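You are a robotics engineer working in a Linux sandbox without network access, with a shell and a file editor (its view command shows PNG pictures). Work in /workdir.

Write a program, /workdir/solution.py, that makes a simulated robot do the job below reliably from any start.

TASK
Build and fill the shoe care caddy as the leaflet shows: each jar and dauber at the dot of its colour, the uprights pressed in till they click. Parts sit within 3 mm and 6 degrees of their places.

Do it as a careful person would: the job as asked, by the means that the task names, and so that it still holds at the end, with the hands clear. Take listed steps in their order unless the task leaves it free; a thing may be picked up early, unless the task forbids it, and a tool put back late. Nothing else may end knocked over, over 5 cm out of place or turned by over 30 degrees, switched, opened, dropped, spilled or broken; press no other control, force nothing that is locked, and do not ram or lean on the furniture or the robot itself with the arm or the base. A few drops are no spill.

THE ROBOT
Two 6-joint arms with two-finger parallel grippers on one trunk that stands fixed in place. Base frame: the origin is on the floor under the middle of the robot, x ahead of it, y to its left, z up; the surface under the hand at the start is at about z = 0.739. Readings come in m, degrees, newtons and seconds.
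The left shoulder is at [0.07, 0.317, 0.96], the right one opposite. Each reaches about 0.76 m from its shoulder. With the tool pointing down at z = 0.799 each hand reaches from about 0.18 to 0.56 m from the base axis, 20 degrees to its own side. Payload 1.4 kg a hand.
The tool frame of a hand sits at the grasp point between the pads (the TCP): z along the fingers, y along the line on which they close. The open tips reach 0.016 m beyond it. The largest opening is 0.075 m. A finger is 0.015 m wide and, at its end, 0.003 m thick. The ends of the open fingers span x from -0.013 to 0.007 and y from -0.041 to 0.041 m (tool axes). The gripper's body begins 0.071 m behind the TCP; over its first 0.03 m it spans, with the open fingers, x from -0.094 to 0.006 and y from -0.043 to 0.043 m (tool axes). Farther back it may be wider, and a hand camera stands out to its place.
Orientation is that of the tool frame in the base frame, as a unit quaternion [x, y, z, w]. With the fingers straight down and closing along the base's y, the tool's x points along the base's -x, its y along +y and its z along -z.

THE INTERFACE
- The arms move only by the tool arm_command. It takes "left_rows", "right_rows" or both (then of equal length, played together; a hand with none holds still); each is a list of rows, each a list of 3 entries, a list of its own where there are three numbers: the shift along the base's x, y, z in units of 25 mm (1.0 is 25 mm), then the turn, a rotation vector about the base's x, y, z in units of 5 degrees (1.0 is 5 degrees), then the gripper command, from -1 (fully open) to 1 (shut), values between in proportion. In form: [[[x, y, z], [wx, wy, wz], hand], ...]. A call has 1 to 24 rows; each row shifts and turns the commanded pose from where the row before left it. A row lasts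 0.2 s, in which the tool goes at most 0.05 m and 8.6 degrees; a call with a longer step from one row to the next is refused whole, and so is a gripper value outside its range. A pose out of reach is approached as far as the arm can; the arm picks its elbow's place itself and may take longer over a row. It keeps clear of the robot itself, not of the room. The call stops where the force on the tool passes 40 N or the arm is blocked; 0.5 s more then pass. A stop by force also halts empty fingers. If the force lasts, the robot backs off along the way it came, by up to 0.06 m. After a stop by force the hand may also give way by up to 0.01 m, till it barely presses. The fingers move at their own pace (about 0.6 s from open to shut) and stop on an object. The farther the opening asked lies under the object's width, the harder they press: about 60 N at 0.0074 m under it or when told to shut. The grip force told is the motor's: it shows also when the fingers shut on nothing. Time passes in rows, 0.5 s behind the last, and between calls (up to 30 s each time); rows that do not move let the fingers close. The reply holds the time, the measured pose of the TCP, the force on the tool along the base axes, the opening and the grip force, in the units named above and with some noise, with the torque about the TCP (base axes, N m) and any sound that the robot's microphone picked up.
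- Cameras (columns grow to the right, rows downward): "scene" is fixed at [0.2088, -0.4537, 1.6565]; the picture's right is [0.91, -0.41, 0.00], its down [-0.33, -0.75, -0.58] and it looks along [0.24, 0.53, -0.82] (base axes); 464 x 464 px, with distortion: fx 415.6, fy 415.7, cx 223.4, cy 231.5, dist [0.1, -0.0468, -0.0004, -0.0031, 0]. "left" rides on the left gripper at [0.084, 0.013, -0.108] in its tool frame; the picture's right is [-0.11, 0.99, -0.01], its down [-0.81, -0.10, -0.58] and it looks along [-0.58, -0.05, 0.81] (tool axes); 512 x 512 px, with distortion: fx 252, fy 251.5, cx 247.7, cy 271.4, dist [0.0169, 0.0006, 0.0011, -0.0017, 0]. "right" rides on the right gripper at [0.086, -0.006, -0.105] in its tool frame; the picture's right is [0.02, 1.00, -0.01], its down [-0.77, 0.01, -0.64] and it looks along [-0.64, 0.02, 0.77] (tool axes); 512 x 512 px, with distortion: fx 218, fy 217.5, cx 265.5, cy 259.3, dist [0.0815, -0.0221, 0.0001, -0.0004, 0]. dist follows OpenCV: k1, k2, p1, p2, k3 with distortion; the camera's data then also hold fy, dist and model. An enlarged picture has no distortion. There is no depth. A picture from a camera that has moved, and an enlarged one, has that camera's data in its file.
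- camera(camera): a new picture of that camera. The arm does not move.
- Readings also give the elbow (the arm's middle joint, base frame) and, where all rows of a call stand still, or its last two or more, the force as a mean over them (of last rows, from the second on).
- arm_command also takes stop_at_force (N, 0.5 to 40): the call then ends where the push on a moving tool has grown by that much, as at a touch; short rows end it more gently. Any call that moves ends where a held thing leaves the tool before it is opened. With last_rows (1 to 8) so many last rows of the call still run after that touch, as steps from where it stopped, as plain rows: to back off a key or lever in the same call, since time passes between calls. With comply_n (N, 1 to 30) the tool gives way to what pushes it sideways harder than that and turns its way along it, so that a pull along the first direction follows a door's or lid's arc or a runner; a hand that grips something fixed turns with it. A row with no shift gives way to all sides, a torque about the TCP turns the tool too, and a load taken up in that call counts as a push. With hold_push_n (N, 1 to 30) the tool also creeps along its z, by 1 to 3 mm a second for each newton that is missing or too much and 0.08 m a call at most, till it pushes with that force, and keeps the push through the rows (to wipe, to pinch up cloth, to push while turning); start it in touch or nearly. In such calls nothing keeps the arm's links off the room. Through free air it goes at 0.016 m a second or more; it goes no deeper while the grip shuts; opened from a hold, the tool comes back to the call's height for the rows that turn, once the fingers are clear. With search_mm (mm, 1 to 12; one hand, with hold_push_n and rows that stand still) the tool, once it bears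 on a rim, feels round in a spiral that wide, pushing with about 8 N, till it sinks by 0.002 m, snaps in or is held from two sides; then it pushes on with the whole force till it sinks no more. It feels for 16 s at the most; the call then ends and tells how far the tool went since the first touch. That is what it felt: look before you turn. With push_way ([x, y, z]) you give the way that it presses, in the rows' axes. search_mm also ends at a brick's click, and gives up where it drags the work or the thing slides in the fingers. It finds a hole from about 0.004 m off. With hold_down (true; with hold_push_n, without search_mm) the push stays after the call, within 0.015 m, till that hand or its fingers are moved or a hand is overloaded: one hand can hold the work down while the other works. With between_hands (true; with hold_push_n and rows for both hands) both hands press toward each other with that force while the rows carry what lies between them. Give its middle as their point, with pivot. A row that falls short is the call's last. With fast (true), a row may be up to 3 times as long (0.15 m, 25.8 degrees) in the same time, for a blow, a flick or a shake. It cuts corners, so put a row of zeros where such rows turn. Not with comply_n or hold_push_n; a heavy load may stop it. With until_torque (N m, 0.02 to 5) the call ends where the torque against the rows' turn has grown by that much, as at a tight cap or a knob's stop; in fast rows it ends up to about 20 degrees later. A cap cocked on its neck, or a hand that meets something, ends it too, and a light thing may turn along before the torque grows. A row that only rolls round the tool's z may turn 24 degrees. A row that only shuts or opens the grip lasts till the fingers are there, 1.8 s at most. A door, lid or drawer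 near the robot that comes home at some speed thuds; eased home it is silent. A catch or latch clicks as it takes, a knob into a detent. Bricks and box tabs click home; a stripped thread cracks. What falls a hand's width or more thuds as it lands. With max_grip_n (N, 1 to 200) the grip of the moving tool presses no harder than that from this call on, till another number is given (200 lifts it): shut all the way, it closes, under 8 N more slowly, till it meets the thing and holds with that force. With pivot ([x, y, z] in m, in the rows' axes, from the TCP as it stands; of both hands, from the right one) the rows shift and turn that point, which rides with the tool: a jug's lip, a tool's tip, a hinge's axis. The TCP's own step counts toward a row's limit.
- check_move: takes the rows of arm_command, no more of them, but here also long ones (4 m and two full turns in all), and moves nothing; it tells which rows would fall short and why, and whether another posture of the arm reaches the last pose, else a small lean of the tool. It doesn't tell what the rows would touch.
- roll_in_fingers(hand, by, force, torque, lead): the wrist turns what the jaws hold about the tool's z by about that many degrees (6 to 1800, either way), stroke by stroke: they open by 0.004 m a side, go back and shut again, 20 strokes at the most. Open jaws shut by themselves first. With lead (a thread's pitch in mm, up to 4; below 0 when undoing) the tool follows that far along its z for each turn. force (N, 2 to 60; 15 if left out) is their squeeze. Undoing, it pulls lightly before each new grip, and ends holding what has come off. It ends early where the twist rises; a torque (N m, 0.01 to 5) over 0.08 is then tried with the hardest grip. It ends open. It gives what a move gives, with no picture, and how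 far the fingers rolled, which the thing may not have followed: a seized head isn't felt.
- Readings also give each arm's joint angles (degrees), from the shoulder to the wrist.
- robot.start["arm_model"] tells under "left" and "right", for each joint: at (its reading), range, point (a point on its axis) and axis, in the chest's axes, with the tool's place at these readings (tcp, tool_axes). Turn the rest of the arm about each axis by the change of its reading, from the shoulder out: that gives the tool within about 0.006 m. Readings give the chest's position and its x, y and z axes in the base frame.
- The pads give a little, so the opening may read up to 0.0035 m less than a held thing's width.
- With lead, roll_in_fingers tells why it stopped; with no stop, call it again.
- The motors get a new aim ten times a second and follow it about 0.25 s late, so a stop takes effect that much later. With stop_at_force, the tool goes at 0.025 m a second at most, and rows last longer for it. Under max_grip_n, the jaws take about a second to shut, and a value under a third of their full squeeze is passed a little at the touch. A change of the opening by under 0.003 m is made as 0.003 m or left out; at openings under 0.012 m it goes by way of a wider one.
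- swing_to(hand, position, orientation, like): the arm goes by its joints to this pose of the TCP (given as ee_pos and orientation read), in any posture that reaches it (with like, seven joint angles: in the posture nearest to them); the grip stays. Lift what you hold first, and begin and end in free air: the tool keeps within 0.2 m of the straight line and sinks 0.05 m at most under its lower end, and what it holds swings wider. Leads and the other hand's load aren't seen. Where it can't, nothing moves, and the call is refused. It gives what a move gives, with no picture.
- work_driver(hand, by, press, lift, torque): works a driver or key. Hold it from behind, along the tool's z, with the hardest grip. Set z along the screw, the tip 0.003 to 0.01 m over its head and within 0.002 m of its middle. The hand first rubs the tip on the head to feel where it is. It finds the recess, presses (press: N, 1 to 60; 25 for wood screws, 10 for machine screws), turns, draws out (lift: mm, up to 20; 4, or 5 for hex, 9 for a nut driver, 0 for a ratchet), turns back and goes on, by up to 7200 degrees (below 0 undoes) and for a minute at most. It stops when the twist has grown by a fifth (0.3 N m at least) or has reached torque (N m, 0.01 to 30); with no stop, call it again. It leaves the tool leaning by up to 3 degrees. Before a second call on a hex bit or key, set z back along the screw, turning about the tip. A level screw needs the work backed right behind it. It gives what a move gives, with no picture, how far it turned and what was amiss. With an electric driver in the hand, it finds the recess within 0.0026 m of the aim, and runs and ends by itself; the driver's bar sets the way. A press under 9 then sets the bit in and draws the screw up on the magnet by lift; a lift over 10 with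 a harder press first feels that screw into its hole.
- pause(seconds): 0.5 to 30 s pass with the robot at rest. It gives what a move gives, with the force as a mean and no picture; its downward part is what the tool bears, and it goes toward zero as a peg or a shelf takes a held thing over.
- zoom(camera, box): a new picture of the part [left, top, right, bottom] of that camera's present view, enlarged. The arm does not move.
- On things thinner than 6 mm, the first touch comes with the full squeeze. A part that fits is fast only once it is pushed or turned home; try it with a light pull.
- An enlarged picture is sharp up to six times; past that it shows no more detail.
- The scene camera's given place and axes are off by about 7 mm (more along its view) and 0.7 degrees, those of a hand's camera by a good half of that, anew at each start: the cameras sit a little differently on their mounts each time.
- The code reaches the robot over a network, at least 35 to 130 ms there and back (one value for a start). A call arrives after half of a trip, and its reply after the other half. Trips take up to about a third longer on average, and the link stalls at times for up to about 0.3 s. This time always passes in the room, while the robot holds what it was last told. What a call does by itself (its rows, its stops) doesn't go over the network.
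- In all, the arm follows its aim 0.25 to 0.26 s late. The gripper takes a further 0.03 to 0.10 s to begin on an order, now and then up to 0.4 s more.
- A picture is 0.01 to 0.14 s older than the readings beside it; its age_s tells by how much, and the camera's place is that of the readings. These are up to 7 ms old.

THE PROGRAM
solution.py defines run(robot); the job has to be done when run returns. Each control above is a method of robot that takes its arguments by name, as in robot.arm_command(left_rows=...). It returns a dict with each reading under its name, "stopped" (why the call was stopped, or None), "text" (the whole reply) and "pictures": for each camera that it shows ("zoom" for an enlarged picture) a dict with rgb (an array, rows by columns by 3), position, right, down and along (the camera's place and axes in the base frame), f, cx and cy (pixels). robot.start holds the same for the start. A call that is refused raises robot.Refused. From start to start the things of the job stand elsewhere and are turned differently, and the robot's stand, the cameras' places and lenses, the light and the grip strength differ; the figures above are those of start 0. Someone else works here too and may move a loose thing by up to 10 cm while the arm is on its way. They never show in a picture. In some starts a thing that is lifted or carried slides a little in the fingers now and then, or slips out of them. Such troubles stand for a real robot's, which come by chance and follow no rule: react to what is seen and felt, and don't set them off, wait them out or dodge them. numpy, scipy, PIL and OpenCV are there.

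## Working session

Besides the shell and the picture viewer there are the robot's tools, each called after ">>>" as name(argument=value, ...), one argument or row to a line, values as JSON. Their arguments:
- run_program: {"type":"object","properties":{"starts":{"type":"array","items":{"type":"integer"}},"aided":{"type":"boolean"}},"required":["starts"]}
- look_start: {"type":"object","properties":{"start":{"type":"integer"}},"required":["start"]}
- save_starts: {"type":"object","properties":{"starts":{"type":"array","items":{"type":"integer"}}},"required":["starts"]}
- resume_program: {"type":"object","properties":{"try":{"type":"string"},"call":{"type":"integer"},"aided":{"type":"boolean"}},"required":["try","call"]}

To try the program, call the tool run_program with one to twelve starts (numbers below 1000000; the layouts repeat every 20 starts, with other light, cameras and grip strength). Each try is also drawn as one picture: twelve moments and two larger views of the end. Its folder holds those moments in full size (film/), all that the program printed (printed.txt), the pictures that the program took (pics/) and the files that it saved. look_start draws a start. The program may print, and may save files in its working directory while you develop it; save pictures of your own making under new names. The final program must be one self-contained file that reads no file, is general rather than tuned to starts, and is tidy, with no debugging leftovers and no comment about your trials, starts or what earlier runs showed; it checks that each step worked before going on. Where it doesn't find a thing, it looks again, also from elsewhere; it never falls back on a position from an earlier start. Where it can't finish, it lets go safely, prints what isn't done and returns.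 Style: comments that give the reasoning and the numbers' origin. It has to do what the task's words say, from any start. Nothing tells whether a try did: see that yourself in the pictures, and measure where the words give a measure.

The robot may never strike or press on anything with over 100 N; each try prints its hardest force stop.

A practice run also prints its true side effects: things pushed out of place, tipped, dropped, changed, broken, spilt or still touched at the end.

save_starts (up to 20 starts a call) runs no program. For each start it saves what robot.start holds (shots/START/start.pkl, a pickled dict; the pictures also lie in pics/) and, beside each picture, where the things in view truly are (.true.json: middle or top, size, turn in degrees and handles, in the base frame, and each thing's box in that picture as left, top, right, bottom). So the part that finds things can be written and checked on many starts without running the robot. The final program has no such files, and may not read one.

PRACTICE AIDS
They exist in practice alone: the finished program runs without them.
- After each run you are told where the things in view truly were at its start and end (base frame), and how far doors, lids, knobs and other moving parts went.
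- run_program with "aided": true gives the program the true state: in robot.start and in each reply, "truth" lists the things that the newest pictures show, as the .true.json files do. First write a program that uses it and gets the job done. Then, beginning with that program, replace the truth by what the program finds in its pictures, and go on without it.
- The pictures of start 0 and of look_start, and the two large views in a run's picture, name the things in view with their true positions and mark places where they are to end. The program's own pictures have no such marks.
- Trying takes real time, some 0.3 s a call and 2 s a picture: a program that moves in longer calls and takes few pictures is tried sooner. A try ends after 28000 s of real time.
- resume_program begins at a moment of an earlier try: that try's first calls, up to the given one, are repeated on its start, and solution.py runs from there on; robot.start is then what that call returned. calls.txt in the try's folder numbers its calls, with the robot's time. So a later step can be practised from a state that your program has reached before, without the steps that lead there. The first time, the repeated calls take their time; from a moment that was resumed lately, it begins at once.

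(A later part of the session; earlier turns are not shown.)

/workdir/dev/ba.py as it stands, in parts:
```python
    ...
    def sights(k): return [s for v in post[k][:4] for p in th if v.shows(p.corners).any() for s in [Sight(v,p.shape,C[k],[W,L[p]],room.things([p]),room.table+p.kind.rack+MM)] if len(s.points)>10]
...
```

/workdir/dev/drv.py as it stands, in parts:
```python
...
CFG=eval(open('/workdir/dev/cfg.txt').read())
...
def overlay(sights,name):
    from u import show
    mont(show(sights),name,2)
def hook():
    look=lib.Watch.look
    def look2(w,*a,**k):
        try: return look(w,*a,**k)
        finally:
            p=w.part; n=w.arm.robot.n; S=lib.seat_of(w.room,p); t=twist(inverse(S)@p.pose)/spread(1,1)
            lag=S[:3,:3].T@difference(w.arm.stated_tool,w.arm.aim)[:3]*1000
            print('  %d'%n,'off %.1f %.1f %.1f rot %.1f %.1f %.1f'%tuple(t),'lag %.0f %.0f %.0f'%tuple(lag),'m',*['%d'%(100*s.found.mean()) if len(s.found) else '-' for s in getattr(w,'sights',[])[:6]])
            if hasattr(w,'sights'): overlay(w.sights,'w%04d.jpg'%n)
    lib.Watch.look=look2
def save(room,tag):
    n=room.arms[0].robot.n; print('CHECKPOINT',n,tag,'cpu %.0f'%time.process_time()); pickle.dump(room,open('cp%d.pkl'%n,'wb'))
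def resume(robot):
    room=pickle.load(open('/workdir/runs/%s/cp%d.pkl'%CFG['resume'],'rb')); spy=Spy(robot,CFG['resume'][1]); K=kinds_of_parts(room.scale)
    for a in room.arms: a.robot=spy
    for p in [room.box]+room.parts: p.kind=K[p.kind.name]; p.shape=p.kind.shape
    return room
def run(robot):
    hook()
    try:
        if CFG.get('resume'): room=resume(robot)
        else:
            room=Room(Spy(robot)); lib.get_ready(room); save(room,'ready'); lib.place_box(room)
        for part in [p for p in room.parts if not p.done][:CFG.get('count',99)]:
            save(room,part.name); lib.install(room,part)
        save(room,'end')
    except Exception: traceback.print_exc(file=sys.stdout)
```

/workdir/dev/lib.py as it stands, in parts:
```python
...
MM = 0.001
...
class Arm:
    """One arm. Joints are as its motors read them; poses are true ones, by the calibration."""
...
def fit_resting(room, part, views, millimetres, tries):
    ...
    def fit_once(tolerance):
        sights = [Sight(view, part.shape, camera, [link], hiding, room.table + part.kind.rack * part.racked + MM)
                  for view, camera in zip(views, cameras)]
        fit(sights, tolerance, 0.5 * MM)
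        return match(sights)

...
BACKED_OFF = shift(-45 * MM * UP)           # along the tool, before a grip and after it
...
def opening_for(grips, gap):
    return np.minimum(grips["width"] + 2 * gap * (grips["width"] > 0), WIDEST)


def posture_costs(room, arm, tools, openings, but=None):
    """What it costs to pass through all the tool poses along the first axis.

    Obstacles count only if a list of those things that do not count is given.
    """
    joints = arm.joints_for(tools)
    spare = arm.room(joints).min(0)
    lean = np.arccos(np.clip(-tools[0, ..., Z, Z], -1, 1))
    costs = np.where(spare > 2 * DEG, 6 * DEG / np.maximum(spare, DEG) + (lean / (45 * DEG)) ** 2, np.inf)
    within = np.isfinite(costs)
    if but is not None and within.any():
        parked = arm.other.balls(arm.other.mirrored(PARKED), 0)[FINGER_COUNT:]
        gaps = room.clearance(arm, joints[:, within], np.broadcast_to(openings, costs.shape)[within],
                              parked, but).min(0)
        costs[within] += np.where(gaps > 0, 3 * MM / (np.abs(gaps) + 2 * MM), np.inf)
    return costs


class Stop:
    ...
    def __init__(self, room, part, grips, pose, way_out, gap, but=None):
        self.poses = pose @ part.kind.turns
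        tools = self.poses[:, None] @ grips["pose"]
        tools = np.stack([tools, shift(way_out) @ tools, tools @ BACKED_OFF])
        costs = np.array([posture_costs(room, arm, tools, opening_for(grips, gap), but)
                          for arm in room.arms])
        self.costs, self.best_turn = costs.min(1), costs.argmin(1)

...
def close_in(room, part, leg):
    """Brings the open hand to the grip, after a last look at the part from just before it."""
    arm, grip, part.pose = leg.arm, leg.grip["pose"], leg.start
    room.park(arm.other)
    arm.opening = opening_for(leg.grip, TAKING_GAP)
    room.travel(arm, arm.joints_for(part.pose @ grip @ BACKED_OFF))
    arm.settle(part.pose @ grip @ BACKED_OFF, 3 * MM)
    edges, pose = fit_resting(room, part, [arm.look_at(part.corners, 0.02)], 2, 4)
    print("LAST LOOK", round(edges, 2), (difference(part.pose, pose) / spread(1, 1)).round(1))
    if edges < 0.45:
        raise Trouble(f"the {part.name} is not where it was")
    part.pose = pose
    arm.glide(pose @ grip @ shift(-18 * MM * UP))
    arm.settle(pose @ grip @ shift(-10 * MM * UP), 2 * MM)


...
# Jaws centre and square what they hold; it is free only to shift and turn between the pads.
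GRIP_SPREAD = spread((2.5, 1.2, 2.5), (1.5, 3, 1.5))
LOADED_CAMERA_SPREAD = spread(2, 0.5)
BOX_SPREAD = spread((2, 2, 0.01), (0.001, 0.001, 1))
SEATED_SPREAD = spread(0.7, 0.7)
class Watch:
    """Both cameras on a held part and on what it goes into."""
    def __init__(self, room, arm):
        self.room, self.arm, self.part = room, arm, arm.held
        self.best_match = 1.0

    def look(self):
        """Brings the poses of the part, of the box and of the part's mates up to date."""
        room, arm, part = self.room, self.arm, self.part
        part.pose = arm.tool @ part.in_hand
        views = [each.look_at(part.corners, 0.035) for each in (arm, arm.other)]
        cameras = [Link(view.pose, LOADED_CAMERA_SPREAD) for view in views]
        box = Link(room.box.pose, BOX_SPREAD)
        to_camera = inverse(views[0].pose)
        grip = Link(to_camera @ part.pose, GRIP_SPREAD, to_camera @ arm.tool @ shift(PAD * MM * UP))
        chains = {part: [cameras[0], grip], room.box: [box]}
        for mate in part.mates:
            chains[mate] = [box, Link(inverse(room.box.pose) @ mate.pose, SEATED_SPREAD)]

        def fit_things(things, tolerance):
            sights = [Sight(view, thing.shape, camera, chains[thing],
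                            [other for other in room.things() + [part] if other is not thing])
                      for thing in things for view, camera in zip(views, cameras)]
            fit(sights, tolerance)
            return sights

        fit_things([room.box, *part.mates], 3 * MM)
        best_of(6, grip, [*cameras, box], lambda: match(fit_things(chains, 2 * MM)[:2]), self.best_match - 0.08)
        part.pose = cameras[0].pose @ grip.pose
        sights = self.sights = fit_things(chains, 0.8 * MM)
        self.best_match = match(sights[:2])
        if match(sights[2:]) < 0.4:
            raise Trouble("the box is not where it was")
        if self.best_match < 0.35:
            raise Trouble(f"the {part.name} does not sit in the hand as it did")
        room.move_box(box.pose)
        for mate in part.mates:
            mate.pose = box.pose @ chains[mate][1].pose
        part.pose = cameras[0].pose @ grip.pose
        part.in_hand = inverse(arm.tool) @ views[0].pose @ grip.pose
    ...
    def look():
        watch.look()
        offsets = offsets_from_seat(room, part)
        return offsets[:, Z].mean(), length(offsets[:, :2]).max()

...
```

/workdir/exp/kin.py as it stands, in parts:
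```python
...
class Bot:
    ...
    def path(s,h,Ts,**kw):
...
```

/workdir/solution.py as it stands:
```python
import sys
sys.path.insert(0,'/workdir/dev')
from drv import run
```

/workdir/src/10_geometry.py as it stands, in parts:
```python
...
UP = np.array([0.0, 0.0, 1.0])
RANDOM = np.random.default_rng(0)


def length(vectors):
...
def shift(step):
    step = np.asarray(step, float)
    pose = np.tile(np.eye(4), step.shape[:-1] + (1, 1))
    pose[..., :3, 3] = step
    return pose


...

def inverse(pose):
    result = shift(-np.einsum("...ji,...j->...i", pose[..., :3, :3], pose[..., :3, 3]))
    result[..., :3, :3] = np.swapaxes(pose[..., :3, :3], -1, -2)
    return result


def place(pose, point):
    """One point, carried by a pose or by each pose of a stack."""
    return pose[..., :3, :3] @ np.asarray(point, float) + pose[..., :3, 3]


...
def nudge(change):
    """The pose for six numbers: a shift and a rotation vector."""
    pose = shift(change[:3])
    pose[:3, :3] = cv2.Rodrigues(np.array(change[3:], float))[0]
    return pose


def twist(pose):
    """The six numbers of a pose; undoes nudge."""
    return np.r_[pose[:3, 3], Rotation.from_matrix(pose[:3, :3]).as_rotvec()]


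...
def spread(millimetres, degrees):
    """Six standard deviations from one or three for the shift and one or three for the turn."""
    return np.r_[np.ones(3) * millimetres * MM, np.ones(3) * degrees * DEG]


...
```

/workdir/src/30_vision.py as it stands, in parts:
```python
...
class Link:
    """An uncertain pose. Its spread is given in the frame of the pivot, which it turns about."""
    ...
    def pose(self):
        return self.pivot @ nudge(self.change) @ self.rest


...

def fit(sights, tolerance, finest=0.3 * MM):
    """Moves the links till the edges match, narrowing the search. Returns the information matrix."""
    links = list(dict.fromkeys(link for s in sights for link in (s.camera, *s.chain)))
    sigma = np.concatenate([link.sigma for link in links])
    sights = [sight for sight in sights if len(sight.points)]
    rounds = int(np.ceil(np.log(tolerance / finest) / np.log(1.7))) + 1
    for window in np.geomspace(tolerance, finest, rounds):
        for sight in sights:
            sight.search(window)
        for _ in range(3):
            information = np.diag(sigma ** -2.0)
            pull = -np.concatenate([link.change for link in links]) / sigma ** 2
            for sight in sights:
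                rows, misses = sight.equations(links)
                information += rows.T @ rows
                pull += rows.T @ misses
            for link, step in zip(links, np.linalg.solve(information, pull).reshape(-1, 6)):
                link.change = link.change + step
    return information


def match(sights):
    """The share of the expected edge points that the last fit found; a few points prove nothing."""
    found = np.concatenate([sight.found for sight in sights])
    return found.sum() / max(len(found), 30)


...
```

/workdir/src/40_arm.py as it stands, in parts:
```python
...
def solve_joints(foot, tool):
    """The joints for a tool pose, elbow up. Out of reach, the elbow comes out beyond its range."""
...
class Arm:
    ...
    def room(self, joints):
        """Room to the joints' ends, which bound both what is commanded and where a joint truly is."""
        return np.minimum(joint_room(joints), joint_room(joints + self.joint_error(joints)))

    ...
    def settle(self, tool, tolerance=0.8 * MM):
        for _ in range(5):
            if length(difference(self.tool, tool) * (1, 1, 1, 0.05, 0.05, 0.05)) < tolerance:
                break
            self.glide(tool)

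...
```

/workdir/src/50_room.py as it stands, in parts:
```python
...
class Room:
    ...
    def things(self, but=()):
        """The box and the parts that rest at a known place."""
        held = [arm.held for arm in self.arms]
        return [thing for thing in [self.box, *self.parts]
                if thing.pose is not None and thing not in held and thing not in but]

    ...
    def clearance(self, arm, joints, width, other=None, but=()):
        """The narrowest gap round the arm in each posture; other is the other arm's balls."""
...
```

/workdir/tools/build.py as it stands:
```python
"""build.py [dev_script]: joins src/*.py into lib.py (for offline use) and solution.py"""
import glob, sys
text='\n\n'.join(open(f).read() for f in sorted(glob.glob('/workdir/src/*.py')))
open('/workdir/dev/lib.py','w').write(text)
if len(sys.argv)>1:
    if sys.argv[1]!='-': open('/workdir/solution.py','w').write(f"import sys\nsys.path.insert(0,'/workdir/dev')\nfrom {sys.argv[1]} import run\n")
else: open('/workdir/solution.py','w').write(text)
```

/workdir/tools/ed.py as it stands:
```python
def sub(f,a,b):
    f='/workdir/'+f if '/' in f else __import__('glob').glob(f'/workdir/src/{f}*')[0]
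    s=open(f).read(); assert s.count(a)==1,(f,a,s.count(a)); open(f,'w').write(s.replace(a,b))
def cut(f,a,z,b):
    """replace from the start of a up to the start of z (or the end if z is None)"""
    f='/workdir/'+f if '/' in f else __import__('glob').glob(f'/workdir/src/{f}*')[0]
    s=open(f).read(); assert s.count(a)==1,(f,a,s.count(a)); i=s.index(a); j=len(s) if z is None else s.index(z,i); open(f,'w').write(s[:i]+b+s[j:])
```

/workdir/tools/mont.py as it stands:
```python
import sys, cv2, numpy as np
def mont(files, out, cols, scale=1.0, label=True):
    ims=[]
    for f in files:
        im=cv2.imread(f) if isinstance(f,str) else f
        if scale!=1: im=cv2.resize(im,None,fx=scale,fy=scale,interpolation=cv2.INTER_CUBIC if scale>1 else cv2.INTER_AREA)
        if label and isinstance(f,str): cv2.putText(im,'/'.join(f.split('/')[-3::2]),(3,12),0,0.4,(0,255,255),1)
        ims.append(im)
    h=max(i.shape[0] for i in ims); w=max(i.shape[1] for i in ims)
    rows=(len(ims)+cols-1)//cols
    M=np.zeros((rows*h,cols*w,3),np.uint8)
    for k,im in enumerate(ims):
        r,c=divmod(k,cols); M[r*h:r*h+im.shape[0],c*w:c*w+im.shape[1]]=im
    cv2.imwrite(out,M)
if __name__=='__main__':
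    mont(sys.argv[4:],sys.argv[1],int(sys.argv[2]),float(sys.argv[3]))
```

>>> run_program(
  starts=[13],
  aided=true,
)

```text
start 13: the program ran to its end; ended at 628 s after 420 calls; force stops 0; side effects: caddy short is still touched; picture: runs/016_start13/film.png
truly, at the start (base frame, m): caddy box middle [0.465, -0.01, 0.75], turned -142.0 degrees; long divider middle [0.541, -0.221, 0.751], turned -94.0 degrees; short divider middle [0.466, -0.216, 0.751], turned 176.0 degrees; short divider middle [0.504, -0.219, 0.751], turned 176.0 degrees; shine brush middle [0.389, -0.342, 0.754], turned -140.0 degrees; handle bar middle [0.685, 0.062, 0.741], turned 100.0 degrees; black cream jar middle [0.471, 0.414, 0.754], turned 107.0 degrees; black cream dauber middle [0.504, 0.19, 0.784], turned -98.0 degrees; brown cream jar middle [0.29, 0.316, 0.754], turned -19.0 degrees; brown cream dauber middle [0.486, 0.238, 0.784], turned -97.0 degrees; red cream jar middle [0.647, 0.252, 0.754], turned -79.0 degrees; red cream dauber middle [0.467, 0.286, 0.784], turned -133.0 degrees; peg middle [0.637, -0.226, 0.745], turned -130.0 degrees; peg middle [0.604, -0.265, 0.745], turned -130.0 degrees; upright middle [0.527, 0.299, 0.808], turned 111.0 degrees; upright middle [0.557, 0.22, 0.808], turned 111.0 degrees
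truly, at the end (base frame, m): caddy box middle [0.307, 0.007, 0.75], turned -93.0 degrees; long divider middle [0.299, 0.007, 0.755], turned 87.0 degrees; short divider middle [0.274, 0.04, 0.754], turned -93.0 degrees; short divider middle [0.27, -0.023, 0.76], turned -94.0 degrees; shine brush middle [0.389, -0.342, 0.754], turned -140.0 degrees; handle bar middle [0.685, 0.062, 0.741], turned 100.0 degrees; black cream jar middle [0.471, 0.414, 0.754], turned 107.0 degrees; black cream dauber middle [0.504, 0.19, 0.784], turned -98.0 degrees; brown cream jar middle [0.29, 0.316, 0.754], turned -19.0 degrees; brown cream dauber middle [0.486, 0.238, 0.784], turned -97.0 degrees; red cream jar middle [0.647, 0.252, 0.754], turned -79.0 degrees; red cream dauber middle [0.467, 0.286, 0.784], turned -133.0 degrees; peg middle [0.637, -0.226, 0.745], turned -130.0 degrees; peg middle [0.604, -0.265, 0.745], turned -130.0 degrees; upright middle [0.527, 0.299, 0.808], turned 111.0 degrees; upright middle [0.557, 0.22, 0.808], turned 111.0 degrees
 87 82
  306 off -0.3 2.2 0.4 rot 5.7 0.2 -0.1 lag -1 3 -2 m 94 68 88 83
CHECKPOINT 308 short divider cpu 85
PLAN short divider 1.1 right False
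LAST LOOK 0.99 [ 1.3 -0.6  0.5  0.   0.4 -0.6]
GRASP 3.7 4.4
  331 off 1.0 -0.6 46.5 rot -0.1 -0.3 -0.2 lag -2 -1 1 m 84 96 90 86 79 88
  338 off 0.2 -1.2 32.0 rot 0.1 -0.0 0.1 lag -3 1 6 m 83 96 89 90 79 85
  345 off -0.1 -0.2 29.4 rot 0.0 -0.0 0.1 lag -0 -2 0 m 85 95 88 91 76 87
  348 off 0.3 -0.5 25.3 rot 0.2 0.3 0.2 lag -0 -1 -0 m 85 95 88 90 73 88
  351 off 0.5 -0.6 20.1 rot -0.1 -0.2 0.2 lag -1 -1 -0 m 83 95 89 90 79 88
  354 off -0.1 -0.1 15.4 rot -0.0 -0.2 0.1 lag -1 -2 -1 m 81 94 88 90 72 92
  357 off -0.1 -0.1 11.7 rot -0.0 -0.3 0.1 lag -1 -1 -2 m 83 93 88 91 73 93
  360 off 0.0 0.3 6.3 rot -0.0 -0.4 0.0 lag -1 -2 -1 m 82 91 86 90 69 81
  363 off 0.5 -0.5 0.4 rot -0.5 0.0 -0.4 lag -1 -2 -1 m 86 86 85 92 71 76
CHECKPOINT 365 short divider cpu 88
PLAN short divider 1.0 right False
LAST LOOK 1.0 [ 1.6 -0.7  0.4  0.1  0.3 -0.5]
GRASP 3.7 4.4
  385 off -0.1 0.1 45.9 rot 0.2 -0.3 -0.3 lag -2 -2 3 m 77 93 90 90 80 82
  392 off 0.0 -1.4 31.5 rot -0.3 -0.2 0.2 lag -1 -0 5 m 77 90 89 89 76 84
  399 off 0.3 0.0 28.7 rot -0.2 -0.3 0.1 lag -1 -2 2 m 78 88 88 91 80 84
  402 off -0.6 0.3 24.9 rot 0.0 -0.2 0.3 lag -1 -3 -0 m 77 93 88 90 80 89
  405 off -0.0 0.4 20.8 rot 0.1 0.1 0.1 lag -0 -2 -0 m 79 95 88 90 78 88
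  408 off -0.2 -0.6 15.2 rot -0.2 0.2 -0.1 lag -0 -2 1 m 79 95 86 90 68 76
  411 off -0.1 -0.4 10.8 rot -0.3 -0.3 -0.2 lag -0 -1 0 m 82 94 82 90 28 49
  414 off -0.2 0.8 7.4 rot 0.2 -0.5 -0.2 lag -0 -3 1 m 74 89 69 83 18 24
  417 off -2.9 5.4 4.3 rot 0.9 2.1 -0.2 lag -0 -3 4 m 72 63 55 68 3 46
  420 off 2.4 0.2 7.6 rot 2.1 0.4 -1.5 lag 1 -7 7 m 74 68 12 26 0 -
Traceback (most recent call last):
  File "/workdir/dev/drv.py", line 47, in run
    save(room,part.name); lib.install(room,part)
                          ~~~~~~~~~~~^^^^^^^^^^^
  File "/workdir/dev/lib.py", line 1989, in install
    seat_part(room, leg.arm)
    ~~~~~~~~~^^^^^^^^^^^^^^^
  File "/workdir/dev/lib.py", line 1888, in seat_part
    before, (height, aside) = height, look()
                                      ~~~~^^
  File "/workdir/dev/lib.py", line 1871, in look
    watch.look()
    ~~~~~~~~~~^^
  File "/workdir/dev/drv.py", line 26, in look2
    try: return look(w,*a,**k)
                ~~~~^^^^^^^^^^
  File "/workdir/dev/lib.py", line 1822, in look
    raise Trouble("the box is not where it was")
lib.Trouble: the box is not where it was
```

```bash
cd /workdir/runs/016_start13 && sed -n '1,/CHECKPOINT 308/p' printed.txt | awk '/^FIND/{printf "%s %s %s; ",$2,$(NF-1),$NF;next}{print}'; python ../../tools/mont.py ../../tmp/a.png 1 1 w0306.jpg w0414.jpg
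```

```text
brush 1.69 0.93; bar 1.39 0.95; black 1.42 0.9; brown 1.47 0.88; red 1.4 0.88; upright 1.36 0.91; upright 1.34 0.93; black 1.34 0.83; brown 1.15 0.85; red 1.28 0.86; long 1.31 0.9; peg 1.48 0.96; peg 1.4 0.96; short 1.63 0.95; short 1.52 0.98; CHECKPOINT 195 ready cpu 76
BOX 662 10.797323657887578 [4.3 4.3 4.5 4.5 4.5]
LAST LOOK 0.94 [-0.7  0.5  0.6 -0.1 -0.   0. ]
GRASP 9.2 9.4
AGAIN box 0.94 [-0.5  3.3  0.1  0.1  0.1 -0.4]
CHECKPOINT 222 long divider cpu 81
PLAN long divider 0.9 right False
LAST LOOK 0.97 [ 0.8 -1.8  1.   0.  -0.4 -0.1]
GRASP 3.9 4.4
  242 off -2.2 0.4 44.3 rot -0.2 -0.5 -0.6 lag 3 0 1 m 70 88 88 89
  249 off -1.0 1.2 31.1 rot -0.2 0.1 0.2 lag 1 1 4 m 73 89 86 86
  256 off 1.2 0.8 28.7 rot 0.1 0.0 -0.0 lag -1 1 -0 m 75 82 87 85
  263 off -0.5 -0.2 29.8 rot 0.1 -0.0 0.0 lag 0 0 3 m 74 87 86 85
  270 off -0.4 -1.2 28.6 rot -0.2 -0.1 -0.1 lag 1 2 1 m 78 87 86 85
  277 off -1.1 0.2 27.8 rot -0.0 0.1 -0.1 lag 1 1 4 m 77 81 86 86
  285 off 1.8 0.6 26.0 rot -0.1 0.2 0.2 lag 0 2 -2 m 77 85 88 85
  288 off 1.7 0.5 25.7 rot 0.1 0.0 0.3 lag -1 2 -7 m 77 85 87 85
  291 off 1.1 -0.2 24.9 rot 0.1 -0.0 0.2 lag -1 2 -6 m 78 85 87 84
  294 off 1.1 0.0 23.9 rot -0.0 -0.6 0.1 lag -2 2 -10 m 79 89 87 83
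  297 off 0.4 -0.6 12.7 rot -0.2 -0.4 -0.1 lag -1 3 1 m 86 90 88 83
  300 off -0.1 -0.1 9.1 rot -0.2 -0.3 -0.1 lag -1 2 -0 m 84 89 88 84
  303 off -0.7 -0.1 3.4 rot 0.1 0.3 -0.1 lag 1 3 0 m 81 87 87 82
  306 off -0.3 2.2 0.4 rot 5.7 0.2 -0.1 lag -1 3 -2 m 94 68 88 83
CHECKPOINT 308 short divider cpu 85
```

View /workdir/tmp/a.png

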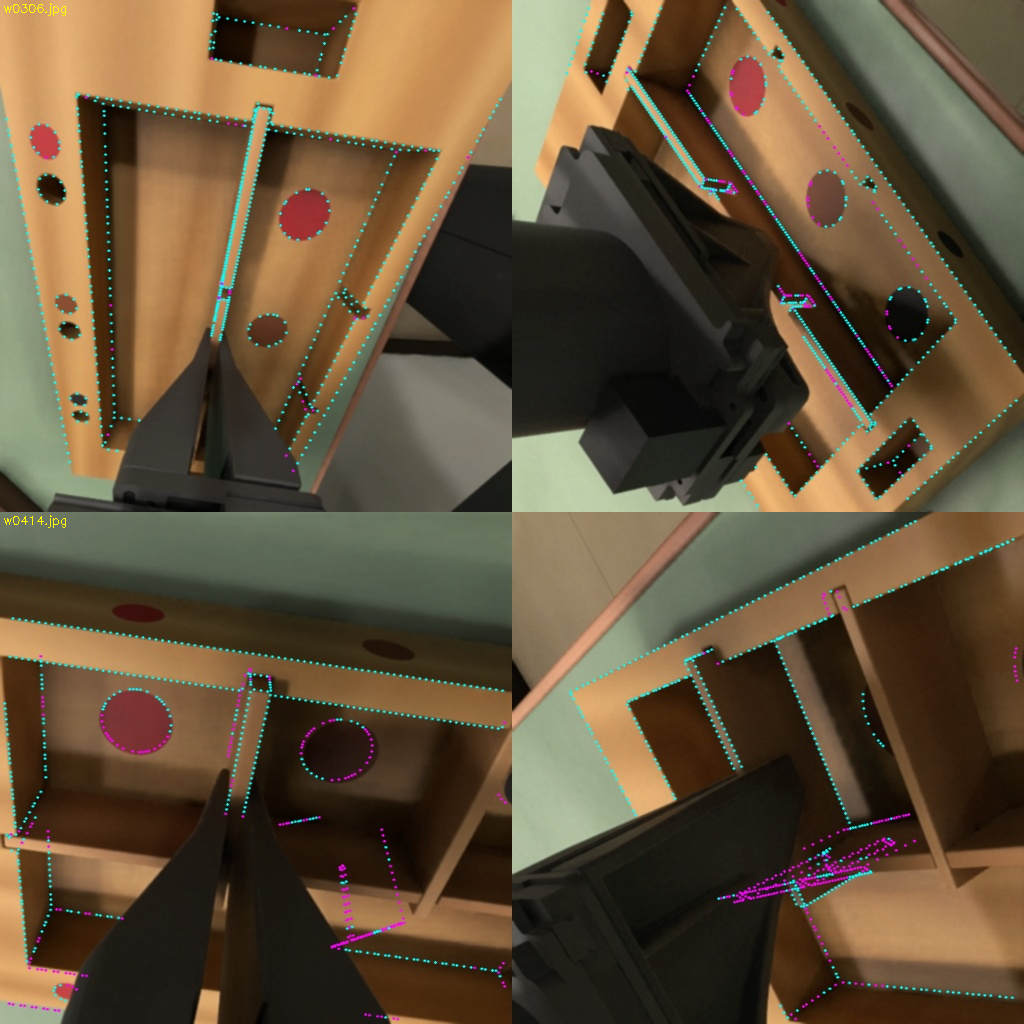

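```bash
cd /workdir && python - <<'E'
import sys; sys.path.insert(0,'tools')
from ed import *
cut('10','def inverse(pose)','def place(','')
sub('10','RANDOM = np.random.default_rng(0)\n','RANDOM = np.random.default_rng(0)\ninverse = np.linalg.inv\n')
sub('75','''GRIP_SPREAD = spread((2.5, 1.2, 2.5), (1.5, 3, 1.5))
''','''GRIP_SPREAD = spread((2.5, 1.2, 2.5), (1, 3, 1))
CREEP_SPREAD = spread((1.5, 0.3, 1.5), (0.3, 2, 0.3))      # from one look to the next
''')
sub('75','        self.best_match = 1.0\n','        self.best_match, self.grip_spread = 1.0, GRIP_SPREAD\n')
sub('75','part.pose, GRIP_SPREAD,','part.pose, self.grip_spread,')
sub('75','        self.best_match = match(sights[:2])\n','        self.best_match, self.grip_spread = match(sights[:2]), CREEP_SPREAD\n')
sub('75','Link(inverse(room.box.pose) @ mate.pose, SEATED_SPREAD)','Link(mate.goal, SEATED_SPREAD)')
sub('75','''    for _ in range(5):
        height, aside = look()
        if aside < 0.7 * play and height < entry + 4 * MM + play:''','''    for _ in range(3):
        height, aside = look()
        if aside < play and height < entry + 4 * MM + play:''')
sub('75','0.3 * MM)','0.5 * MM)')
sub('dev/drv.py','''p.shape=p.kind.shape
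''','''p.shape=p.kind.shape
    for p in room.things(): p.pose=nudge(twist(room.box.pose@p.goal if p.done and CFG.get('snap') else p.pose))
''')
sub('dev/drv.py','''    hook()
''','''    hook(); out=sys.stdout; sys.stdout=open('log.txt','w',buffering=1)
''')
open('dev/drv.py','a').write("    sys.stdout=out\n")
E
echo "dict(resume=('016_start13',308),snap=1)" > dev/cfg.txt; python tools/build.py drv
```

```text
(no output)
```

>>> resume_program(
  try="016_start13",
  call=308,
  aided=true,
)

```text
start 13: the program ran to its end; ended at 950 s after 415 calls; force stops 0; side effects: caddy jar red is still touched; picture: runs/017_start13/film.png
truly, at the start (base frame, m): caddy box middle [0.465, -0.01, 0.75], turned -142.0 degrees; long divider middle [0.541, -0.221, 0.751], turned -94.0 degrees; short divider middle [0.466, -0.216, 0.751], turned 176.0 degrees; short divider middle [0.504, -0.219, 0.751], turned 176.0 degrees; shine brush middle [0.389, -0.342, 0.754], turned -140.0 degrees; handle bar middle [0.685, 0.062, 0.741], turned 100.0 degrees; black cream jar middle [0.471, 0.414, 0.754], turned 107.0 degrees; black cream dauber middle [0.504, 0.19, 0.784], turned -98.0 degrees; brown cream jar middle [0.29, 0.316, 0.754], turned -19.0 degrees; brown cream dauber middle [0.486, 0.238, 0.784], turned -97.0 degrees; red cream jar middle [0.647, 0.252, 0.754], turned -79.0 degrees; red cream dauber middle [0.467, 0.286, 0.784], turned -133.0 degrees; peg middle [0.637, -0.226, 0.745], turned -130.0 degrees; peg middle [0.604, -0.265, 0.745], turned -130.0 degrees; upright middle [0.527, 0.299, 0.808], turned 111.0 degrees; upright middle [0.557, 0.22, 0.808], turned 111.0 degrees
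truly, at the end (base frame, m): caddy box middle [0.441, 0.104, 0.75], turned -61.0 degrees; long divider middle [0.434, 0.101, 0.754], turned 119.0 degrees; short divider middle [0.395, 0.116, 0.754], turned -60.0 degrees; short divider middle [0.426, 0.06, 0.754], turned -60.0 degrees; shine brush middle [0.52, 0.156, 0.781], turned -10.0 degrees; handle bar middle [0.685, 0.062, 0.741], turned 100.0 degrees; black cream jar middle [0.375, 0.14, 0.762], turned 77.0 degrees; black cream dauber middle [0.488, 0.199, 0.785], turned -105.0 degrees; brown cream jar middle [0.399, 0.089, 0.762], turned -119.0 degrees; brown cream dauber middle [0.479, 0.245, 0.784], turned -99.0 degrees; red cream jar middle [0.512, 0.199, 0.836], turned -142.0 degrees; red cream dauber middle [0.462, 0.294, 0.784], turned -134.0 degrees; peg middle [0.637, -0.226, 0.745], turned -130.0 degrees; peg middle [0.604, -0.265, 0.745], turned -130.0 degrees; upright middle [0.522, 0.305, 0.81], turned 109.0 degrees; upright middle [0.547, 0.233, 0.81], turned 109.0 degrees
```

```bash
cd /workdir/runs && cd $(ls -t | head -1) && pwd && wc log.txt && grep -v '^  [0-9]' log.txt | cut -c1-150
```

```text
/workdir/runs/017_start13
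 123 1747 7066 log.txt
CHECKPOINT 308 short divider cpu 1
PLAN short divider 1.0 right False
LAST LOOK 0.99 [ 1.1 -0.6  0.5  0.   0.5 -0.6]
GRASP 3.7 4.4
CHECKPOINT 374 short divider cpu 4
PLAN short divider 1.0 right False
LAST LOOK 1.0 [ 3.6 -1.1  0.7  0.   0.4 -0.5]
GRASP 3.7 4.4
CHECKPOINT 440 brush cpu 7
PLAN brush 1.4 right False
LAST LOOK 0.93 [-0.8  1.7  0.4 -0.1  0.3 -0.2]
GRASP 42.3 42.7
STUCK
CHECKPOINT 522 black jar cpu 11
PLAN black jar 1.0 left False
LAST LOOK 0.93 [ 0.2  1.   2.   0.  -0.1  0. ]
GRASP 45.8 46.9
CHECKPOINT 576 brown jar cpu 14
PLAN brown jar 1.0 left False
LAST LOOK 0.95 [-0.   0.3  2.1 -0.1 -0.1  0. ]
GRASP 45.8 46.9
CHECKPOINT 623 red jar cpu 17
PLAN red jar 2.2 left False
LAST LOOK 0.97 [1.2 2.4 1.8 0.  0.  0.1]
GRASP 44.9 46.9
CHECKPOINT 714 black dauber cpu 23
PLAN black dauber 0.7 left False
LAST LOOK 0.41 [-1.6 -1.   0.5 -0.9 -0.3 -0. ]
Traceback (most recent call last):
  File "/workdir/dev/drv.py", line 48, in run
    save(room,part.name); lib.install(room,part)
                          ~~~~~~~~~~~^^^^^^^^^^^
  File "/workdir/dev/lib.py", line 1982, in install
    pick_up(room, part, leg)
    ~~~~~~~^^^^^^^^^^^^^^^^^
  File "/workdir/dev/lib.py", line 1735, in pick_up
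    close_in(room, part, leg)
    ~~~~~~~~^^^^^^^^^^^^^^^^^
  File "/workdir/dev/lib.py", line 1712, in close_in
    raise Trouble(f"the {part.name} is not where it was")
lib.Trouble: the black dauber is not where it was
```

```bash
cd /workdir/runs/017_start13 && sed -n '/CHECKPOINT 440/,/CHECKPOINT 576/p;/CHECKPOINT 623/,/CHECKPOINT 714/p' log.txt | grep '^  ' | head -42; python ../../tools/mont.py ../../tmp/a.png 2 .7 $(ls w05[01]*.jpg | tail -1) $(ls w06[4-5]*.jpg | head -1)  $(ls w06[7]*.jpg | head -1) $(ls w07*.jpg | tail -1)
```

```text
  462 off -1.3 0.7 48.9 rot 0.3 -0.8 0.7 lag 3 -1 3 m 76 77 94 85
  469 off -1.7 0.0 31.7 rot 0.2 0.2 -0.1 lag 5 -2 8 m 72 79 91 87
  472 off 1.4 -1.8 31.5 rot -0.4 -0.2 -0.1 lag 4 -1 4 m 78 77 93 87
  475 off 2.0 -1.5 29.5 rot -0.4 -0.4 0.1 lag 3 -1 6 m 75 79 93 87
  478 off 2.5 -1.8 29.5 rot -0.5 -0.4 0.0 lag 1 1 1 m 76 79 92 87
  481 off -0.0 0.1 24.4 rot -0.0 0.0 0.1 lag 3 -1 6 m 74 73 92 88
  484 off 2.2 -1.5 23.7 rot -0.5 -0.5 0.1 lag 2 0 2 m 69 72 91 88
  487 off 0.5 -0.2 21.1 rot -0.1 -0.1 0.1 lag 3 -0 4 m 74 74 91 88
  490 off 2.4 -1.6 19.5 rot -0.5 -0.5 0.0 lag 1 1 1 m 73 69 91 88
  493 off -0.8 1.3 13.6 rot 0.1 -0.1 0.1 lag 2 0 2 m 73 79 91 89
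  496 off -1.1 1.9 7.1 rot 0.6 0.6 -0.2 lag 3 -1 4 m 70 77 91 91
  499 off 2.0 -0.8 3.4 rot 0.2 -0.1 -0.4 lag 1 -0 2 m 68 74 91 89
  502 off 1.5 -0.8 1.8 rot 0.1 -0.1 -0.1 lag -0 1 -1 m 70 71 91 89
  505 off 2.4 -0.8 2.1 rot -0.2 0.1 -0.2 lag -2 2 -5 m 72 65 90 91
  508 off 2.6 -0.4 2.5 rot -0.6 -0.1 0.1 lag -1 1 -5 m 77 63 90 90
  511 off 2.7 -0.5 2.1 rot -0.5 0.2 0.1 lag -4 1 -9 m 78 66 90 90
  514 off 2.6 -0.8 2.3 rot -0.1 0.5 -0.0 lag -4 2 -9 m 80 66 89 91
  517 off 2.7 -1.0 2.0 rot -0.2 0.3 -0.0 lag -7 3 -13 m 79 69 92 90
  520 off 2.5 -1.5 2.0 rot 0.5 0.4 -0.2 lag -7 4 -12 m 79 67 92 91
  542 off 2.2 -0.1 47.1 rot 0.5 0.1 -0.0 lag 2 -0 -0 m 86 71 92 88
  549 off -2.0 -0.0 31.5 rot 0.1 0.1 -0.0 lag 3 -1 2 m 80 76 93 88
  556 off -0.4 0.6 28.4 rot 0.1 -0.0 0.0 lag 2 -2 2 m 85 78 94 88
  559 off 1.1 0.5 26.5 rot 0.1 -0.4 0.0 lag 1 -2 -1 m 83 78 93 89
  562 off 0.5 -0.1 21.0 rot 0.1 -0.6 0.0 lag 1 -1 -0 m 77 72 94 91
  565 off -0.8 0.5 15.4 rot 0.3 0.3 -0.0 lag 1 -2 0 m 77 78 93 85
  568 off 0.5 -0.3 10.8 rot 0.2 0.3 -0.0 lag 0 -2 -1 m 79 82 94 90
  571 off -2.1 -0.4 4.1 rot 0.2 -0.2 0.0 lag 3 -2 1 m 84 82 95 87
  574 off -0.7 -0.4 -0.3 rot 0.1 -0.1 0.0 lag 4 -2 0 m 85 83 95 81
  645 off 2.5 0.5 44.2 rot 0.1 0.3 -0.0 lag 3 -4 2 m 76 72 90 89
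  649 off 0.3 -0.3 31.8 rot -0.3 0.1 0.0 lag 3 -3 1 m 79 72 90 91
  652 off 0.4 -1.1 27.5 rot -0.1 -0.1 -0.0 lag 3 -2 0 m 80 73 90 92
  655 off 0.0 -0.7 22.1 rot 0.0 -0.3 0.0 lag 2 -2 1 m 78 74 93 90
  658 off 0.2 -0.4 22.2 rot 0.2 -0.4 0.0 lag 3 -1 -4 m 82 73 92 89
  661 off -0.8 2.3 19.9 rot 0.4 -0.0 0.0 lag 3 -5 -2 m 85 74 92 90
  664 off -0.5 2.2 19.8 rot 0.5 -0.2 0.0 lag 4 -6 -7 m 85 72 93 88
  667 off -2.0 6.9 16.9 rot 0.7 -0.1 0.0 lag 5 -11 -4 m 85 72 94 90
  670 off -0.8 4.2 16.9 rot 0.1 -0.2 0.0 lag 6 -16 -8 m 84 73 94 89
  673 off -0.4 6.7 15.0 rot 0.1 -0.0 0.0 lag 5 -18 -7 m 86 73 93 90
  676 off -0.5 4.8 13.5 rot 0.0 -0.0 0.0 lag 6 -22 -10 m 87 75 94 91
  679 off -0.5 4.8 13.5 rot -0.0 0.0 0.0 lag 6 -28 -15 m 87 74 94 91
  682 off -0.8 6.4 10.4 rot -0.1 0.2 0.0 lag 6 -31 -12 m 88 78 95 91
  685 off 0.6 4.8 9.9 rot -0.2 0.1 0.0 lag 6 -34 -17 m 90 76 95 91
```

View /workdir/tmp/a.png

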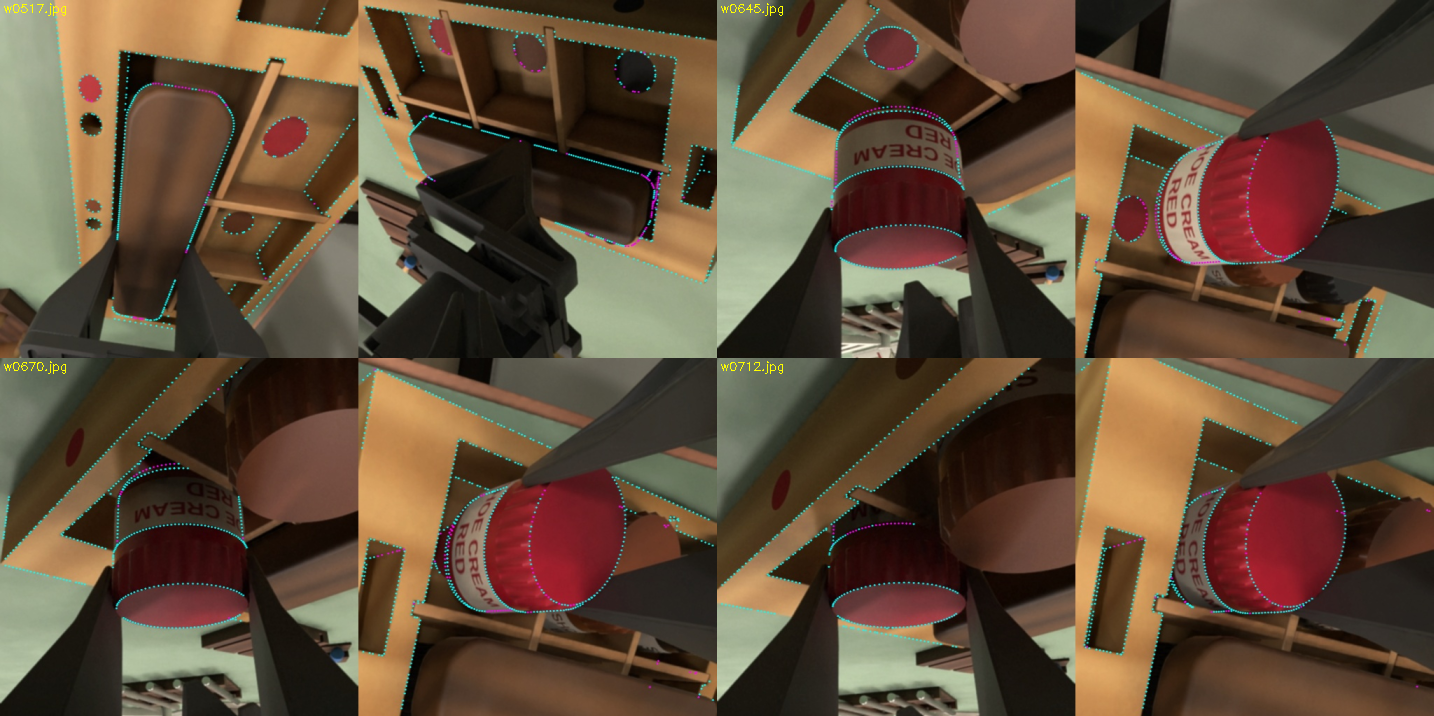

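```bash
cd /workdir && python - <<'E'
import sys; sys.path.insert(0,'tools')
from ed import *
sub('65','''        gaps = room.clearance(arm, joints[:, within], np.broadcast_to(openings, costs.shape)[within],
                              parked, but).min(0)
        costs[within] += np.where(gaps > 0, 3 * MM / (np.abs(gaps) + 2 * MM), np.inf)''','''        openings = np.broadcast_to(openings, joints.shape[:-1])
        gaps = room.clearance(arm, joints[:, within], openings[:, within], parked, but).min(0)
        costs[within] += np.where(gaps > MM, 4 * MM / np.maximum(gaps, MM), np.inf)''')
sub('65','''        tools = np.stack([tools, shift(way_out) @ tools, tools @ BACKED_OFF])
        costs = np.array([posture_costs(room, arm, tools, opening_for(grips, gap), but)
                          for arm in room.arms])''','''        tools = np.stack([tools, shift(way_out) @ tools, tools, tools @ BACKED_OFF])
        openings = np.array([opening_for(grips, each) for each in (0, 0, gap, gap)])[:, None]
        costs = np.array([posture_costs(room, arm, tools, openings, but) for arm in room.arms])''')
sub('70','edges < 0.45','edges < 0.3')
sub('dev/drv.py','''    lib.Watch.look=look2
''','''    lib.Watch.look=look2
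    fit0,rest0,play0=lib.fit,lib.fit_resting,lib.Arm.play
    def fit1(s,*a): LAST[:]=s; return fit0(s,*a)
    def rest1(room,part,views,*a):
        r=rest0(room,part,views,*a)
        if len(views)<4: overlay(LAST,'r%04d.jpg'%room.arms[0].robot.n)
        return r
    def play1(a,aims,*x,**k):
        try: return play0(a,aims,*x,**k)
        finally: MOVES.append((a.robot.n,a.name,len(aims),solve_joints(shift(a.shoulder),a.aim),solve_joints(shift(a.shoulder),a.stated_tool),a.joints,a.force,a.held and a.held.name))
    lib.fit,lib.fit_resting,lib.Arm.play=fit1,rest1,play1
LAST=[];MOVES=[]
''')
sub('dev/drv.py','''    sys.stdout=out
''','''    sys.stdout=out; pickle.dump(MOVES,open('moves.pkl','wb'))
''')
sub('dev/drv.py',"if not p.done][","if not p.done and p.name not in CFG.get('skip',())][")
sub('dev/drv.py',"traceback.print_exc(file=sys.stdout)","print('CRASH',repr(sys.exception()),[(f.name,f.lineno) for f in traceback.extract_tb(sys.exception().__traceback__)])")
E
echo "dict(resume=('017_start13',623),skip=['red jar'])" > dev/cfg.txt; python tools/build.py drv; tail -2 runs/017_start13/calls.txt
cat > tools/L <<'E'
#!/bin/bash
# L [from to]: the newest log; without numbers the outline, with them the looks of those calls
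cd /workdir/runs; d=${D:-$(ls -t | head -1)}; cd $d
if [ -z "$1" ]; then echo $d; grep -v '^  [0-9]' log.txt | awk '/^FIND/{printf "%s ",$NF;next} /^CHECK/{sub("CHECKPOINT","\n#");sub(/ cpu.*/,"")} {printf "%s; ",$0}' | sed 's/  */ /g' | cut -c1-700; else awk -v a=$1 -v b=$2 '/^  [0-9]/{n=$1} n>=a&&n<=b' log.txt; fi
E
chmod +x tools/L
```

```text
722 950.3 s arm_command
723 950.3 s zoom
```

>>> resume_program(
  try="017_start13",
  call=623,
  aided=true,
)

```text
start 13: the program ran to its end; ended at 1197 s after 380 calls; force stops 0; side effects: none; picture: runs/018_start13/film.png
truly, at the start (base frame, m): caddy box middle [0.465, -0.01, 0.75], turned -142.0 degrees; long divider middle [0.541, -0.221, 0.751], turned -94.0 degrees; short divider middle [0.466, -0.216, 0.751], turned 176.0 degrees; short divider middle [0.504, -0.219, 0.751], turned 176.0 degrees; shine brush middle [0.389, -0.342, 0.754], turned -140.0 degrees; handle bar middle [0.685, 0.062, 0.741], turned 100.0 degrees; black cream jar middle [0.471, 0.414, 0.754], turned 107.0 degrees; black cream dauber middle [0.504, 0.19, 0.784], turned -98.0 degrees; brown cream jar middle [0.29, 0.316, 0.754], turned -19.0 degrees; brown cream dauber middle [0.486, 0.238, 0.784], turned -97.0 degrees; red cream jar middle [0.647, 0.252, 0.754], turned -79.0 degrees; red cream dauber middle [0.467, 0.286, 0.784], turned -133.0 degrees; peg middle [0.637, -0.226, 0.745], turned -130.0 degrees; peg middle [0.604, -0.265, 0.745], turned -130.0 degrees; upright middle [0.527, 0.299, 0.808], turned 111.0 degrees; upright middle [0.557, 0.22, 0.808], turned 111.0 degrees
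truly, at the end (base frame, m): caddy box middle [0.31, 0.006, 0.75], turned -92.0 degrees; long divider middle [0.302, 0.006, 0.754], turned 88.0 degrees; short divider middle [0.276, 0.039, 0.754], turned -92.0 degrees; short divider middle [0.274, -0.024, 0.754], turned -92.0 degrees; shine brush middle [0.333, 0.005, 0.762], turned -93.0 degrees; handle bar middle [0.668, 0.059, 0.741], turned 97.0 degrees; black cream jar middle [0.273, 0.071, 0.762], turned 45.0 degrees; black cream dauber middle [0.376, 0.067, 0.787], turned -114.0 degrees; brown cream jar middle [0.272, 0.009, 0.762], turned -156.0 degrees; brown cream dauber middle [0.374, 0.004, 0.787], turned -128.0 degrees; red cream jar middle [0.647, 0.252, 0.754], turned -79.0 degrees; red cream dauber middle [0.372, -0.059, 0.787], turned -180.0 degrees; peg middle [0.637, -0.226, 0.745], turned -130.0 degrees; peg middle [0.604, -0.265, 0.745], turned -130.0 degrees; upright middle [0.299, -0.106, 0.812], turned 88.0 degrees; upright middle [0.306, 0.12, 0.811], turned 88.0 degrees
```

```bash
cd /workdir; tools/L
```

```text
018_start13

# 623 black dauber; PLAN black dauber 0.9 left False; LAST LOOK 0.94 [-1.1 -0.5 -0.4 0.6 0.7 -0. ]; GRASP 21.9 23.4; 
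# 686 brown dauber; PLAN brown dauber 1.0 left False; LAST LOOK 0.95 [-1.2 0.6 -0. 0.8 0.2 -0. ]; GRASP 21.9 23.4; 
# 751 red dauber; PLAN red dauber 1.1 left False; LAST LOOK 0.95 [-0.7 -1.7 -0.5 0.2 -0.2 -0. ]; GRASP 21.9 23.4; 
# 833 upright; PLAN upright 1.0 left False; LAST LOOK 0.95 [ 2. -3. 0. -0.4 -0.7 -3.9]; GRASP 14.5 14.7; !! 905 None ["left joints allow a turn about the tool's z of: [160.0, -80.0]", 'heard: snap']; STUCK; 
# 909 upright; PLAN upright 1.5 left False; LAST LOOK 0.99 [-0.2 -2.7 1.5 -0. 0.3 -0.4]; GRASP 18.2 18.5; STUCK; 
# 991 bar; PLAN bar inf left False; LAST LOOK 0.97 [0.3 1.8 0.1 0.3 0. 0.2]; AGAIN bar 0.3 [64.2 22.3 0. -0. -0. -3.9]; CRASH Trouble('the bar is not where it was left') [('run', 59), ('install', 1978), ('find_again', 1962)]; 
```

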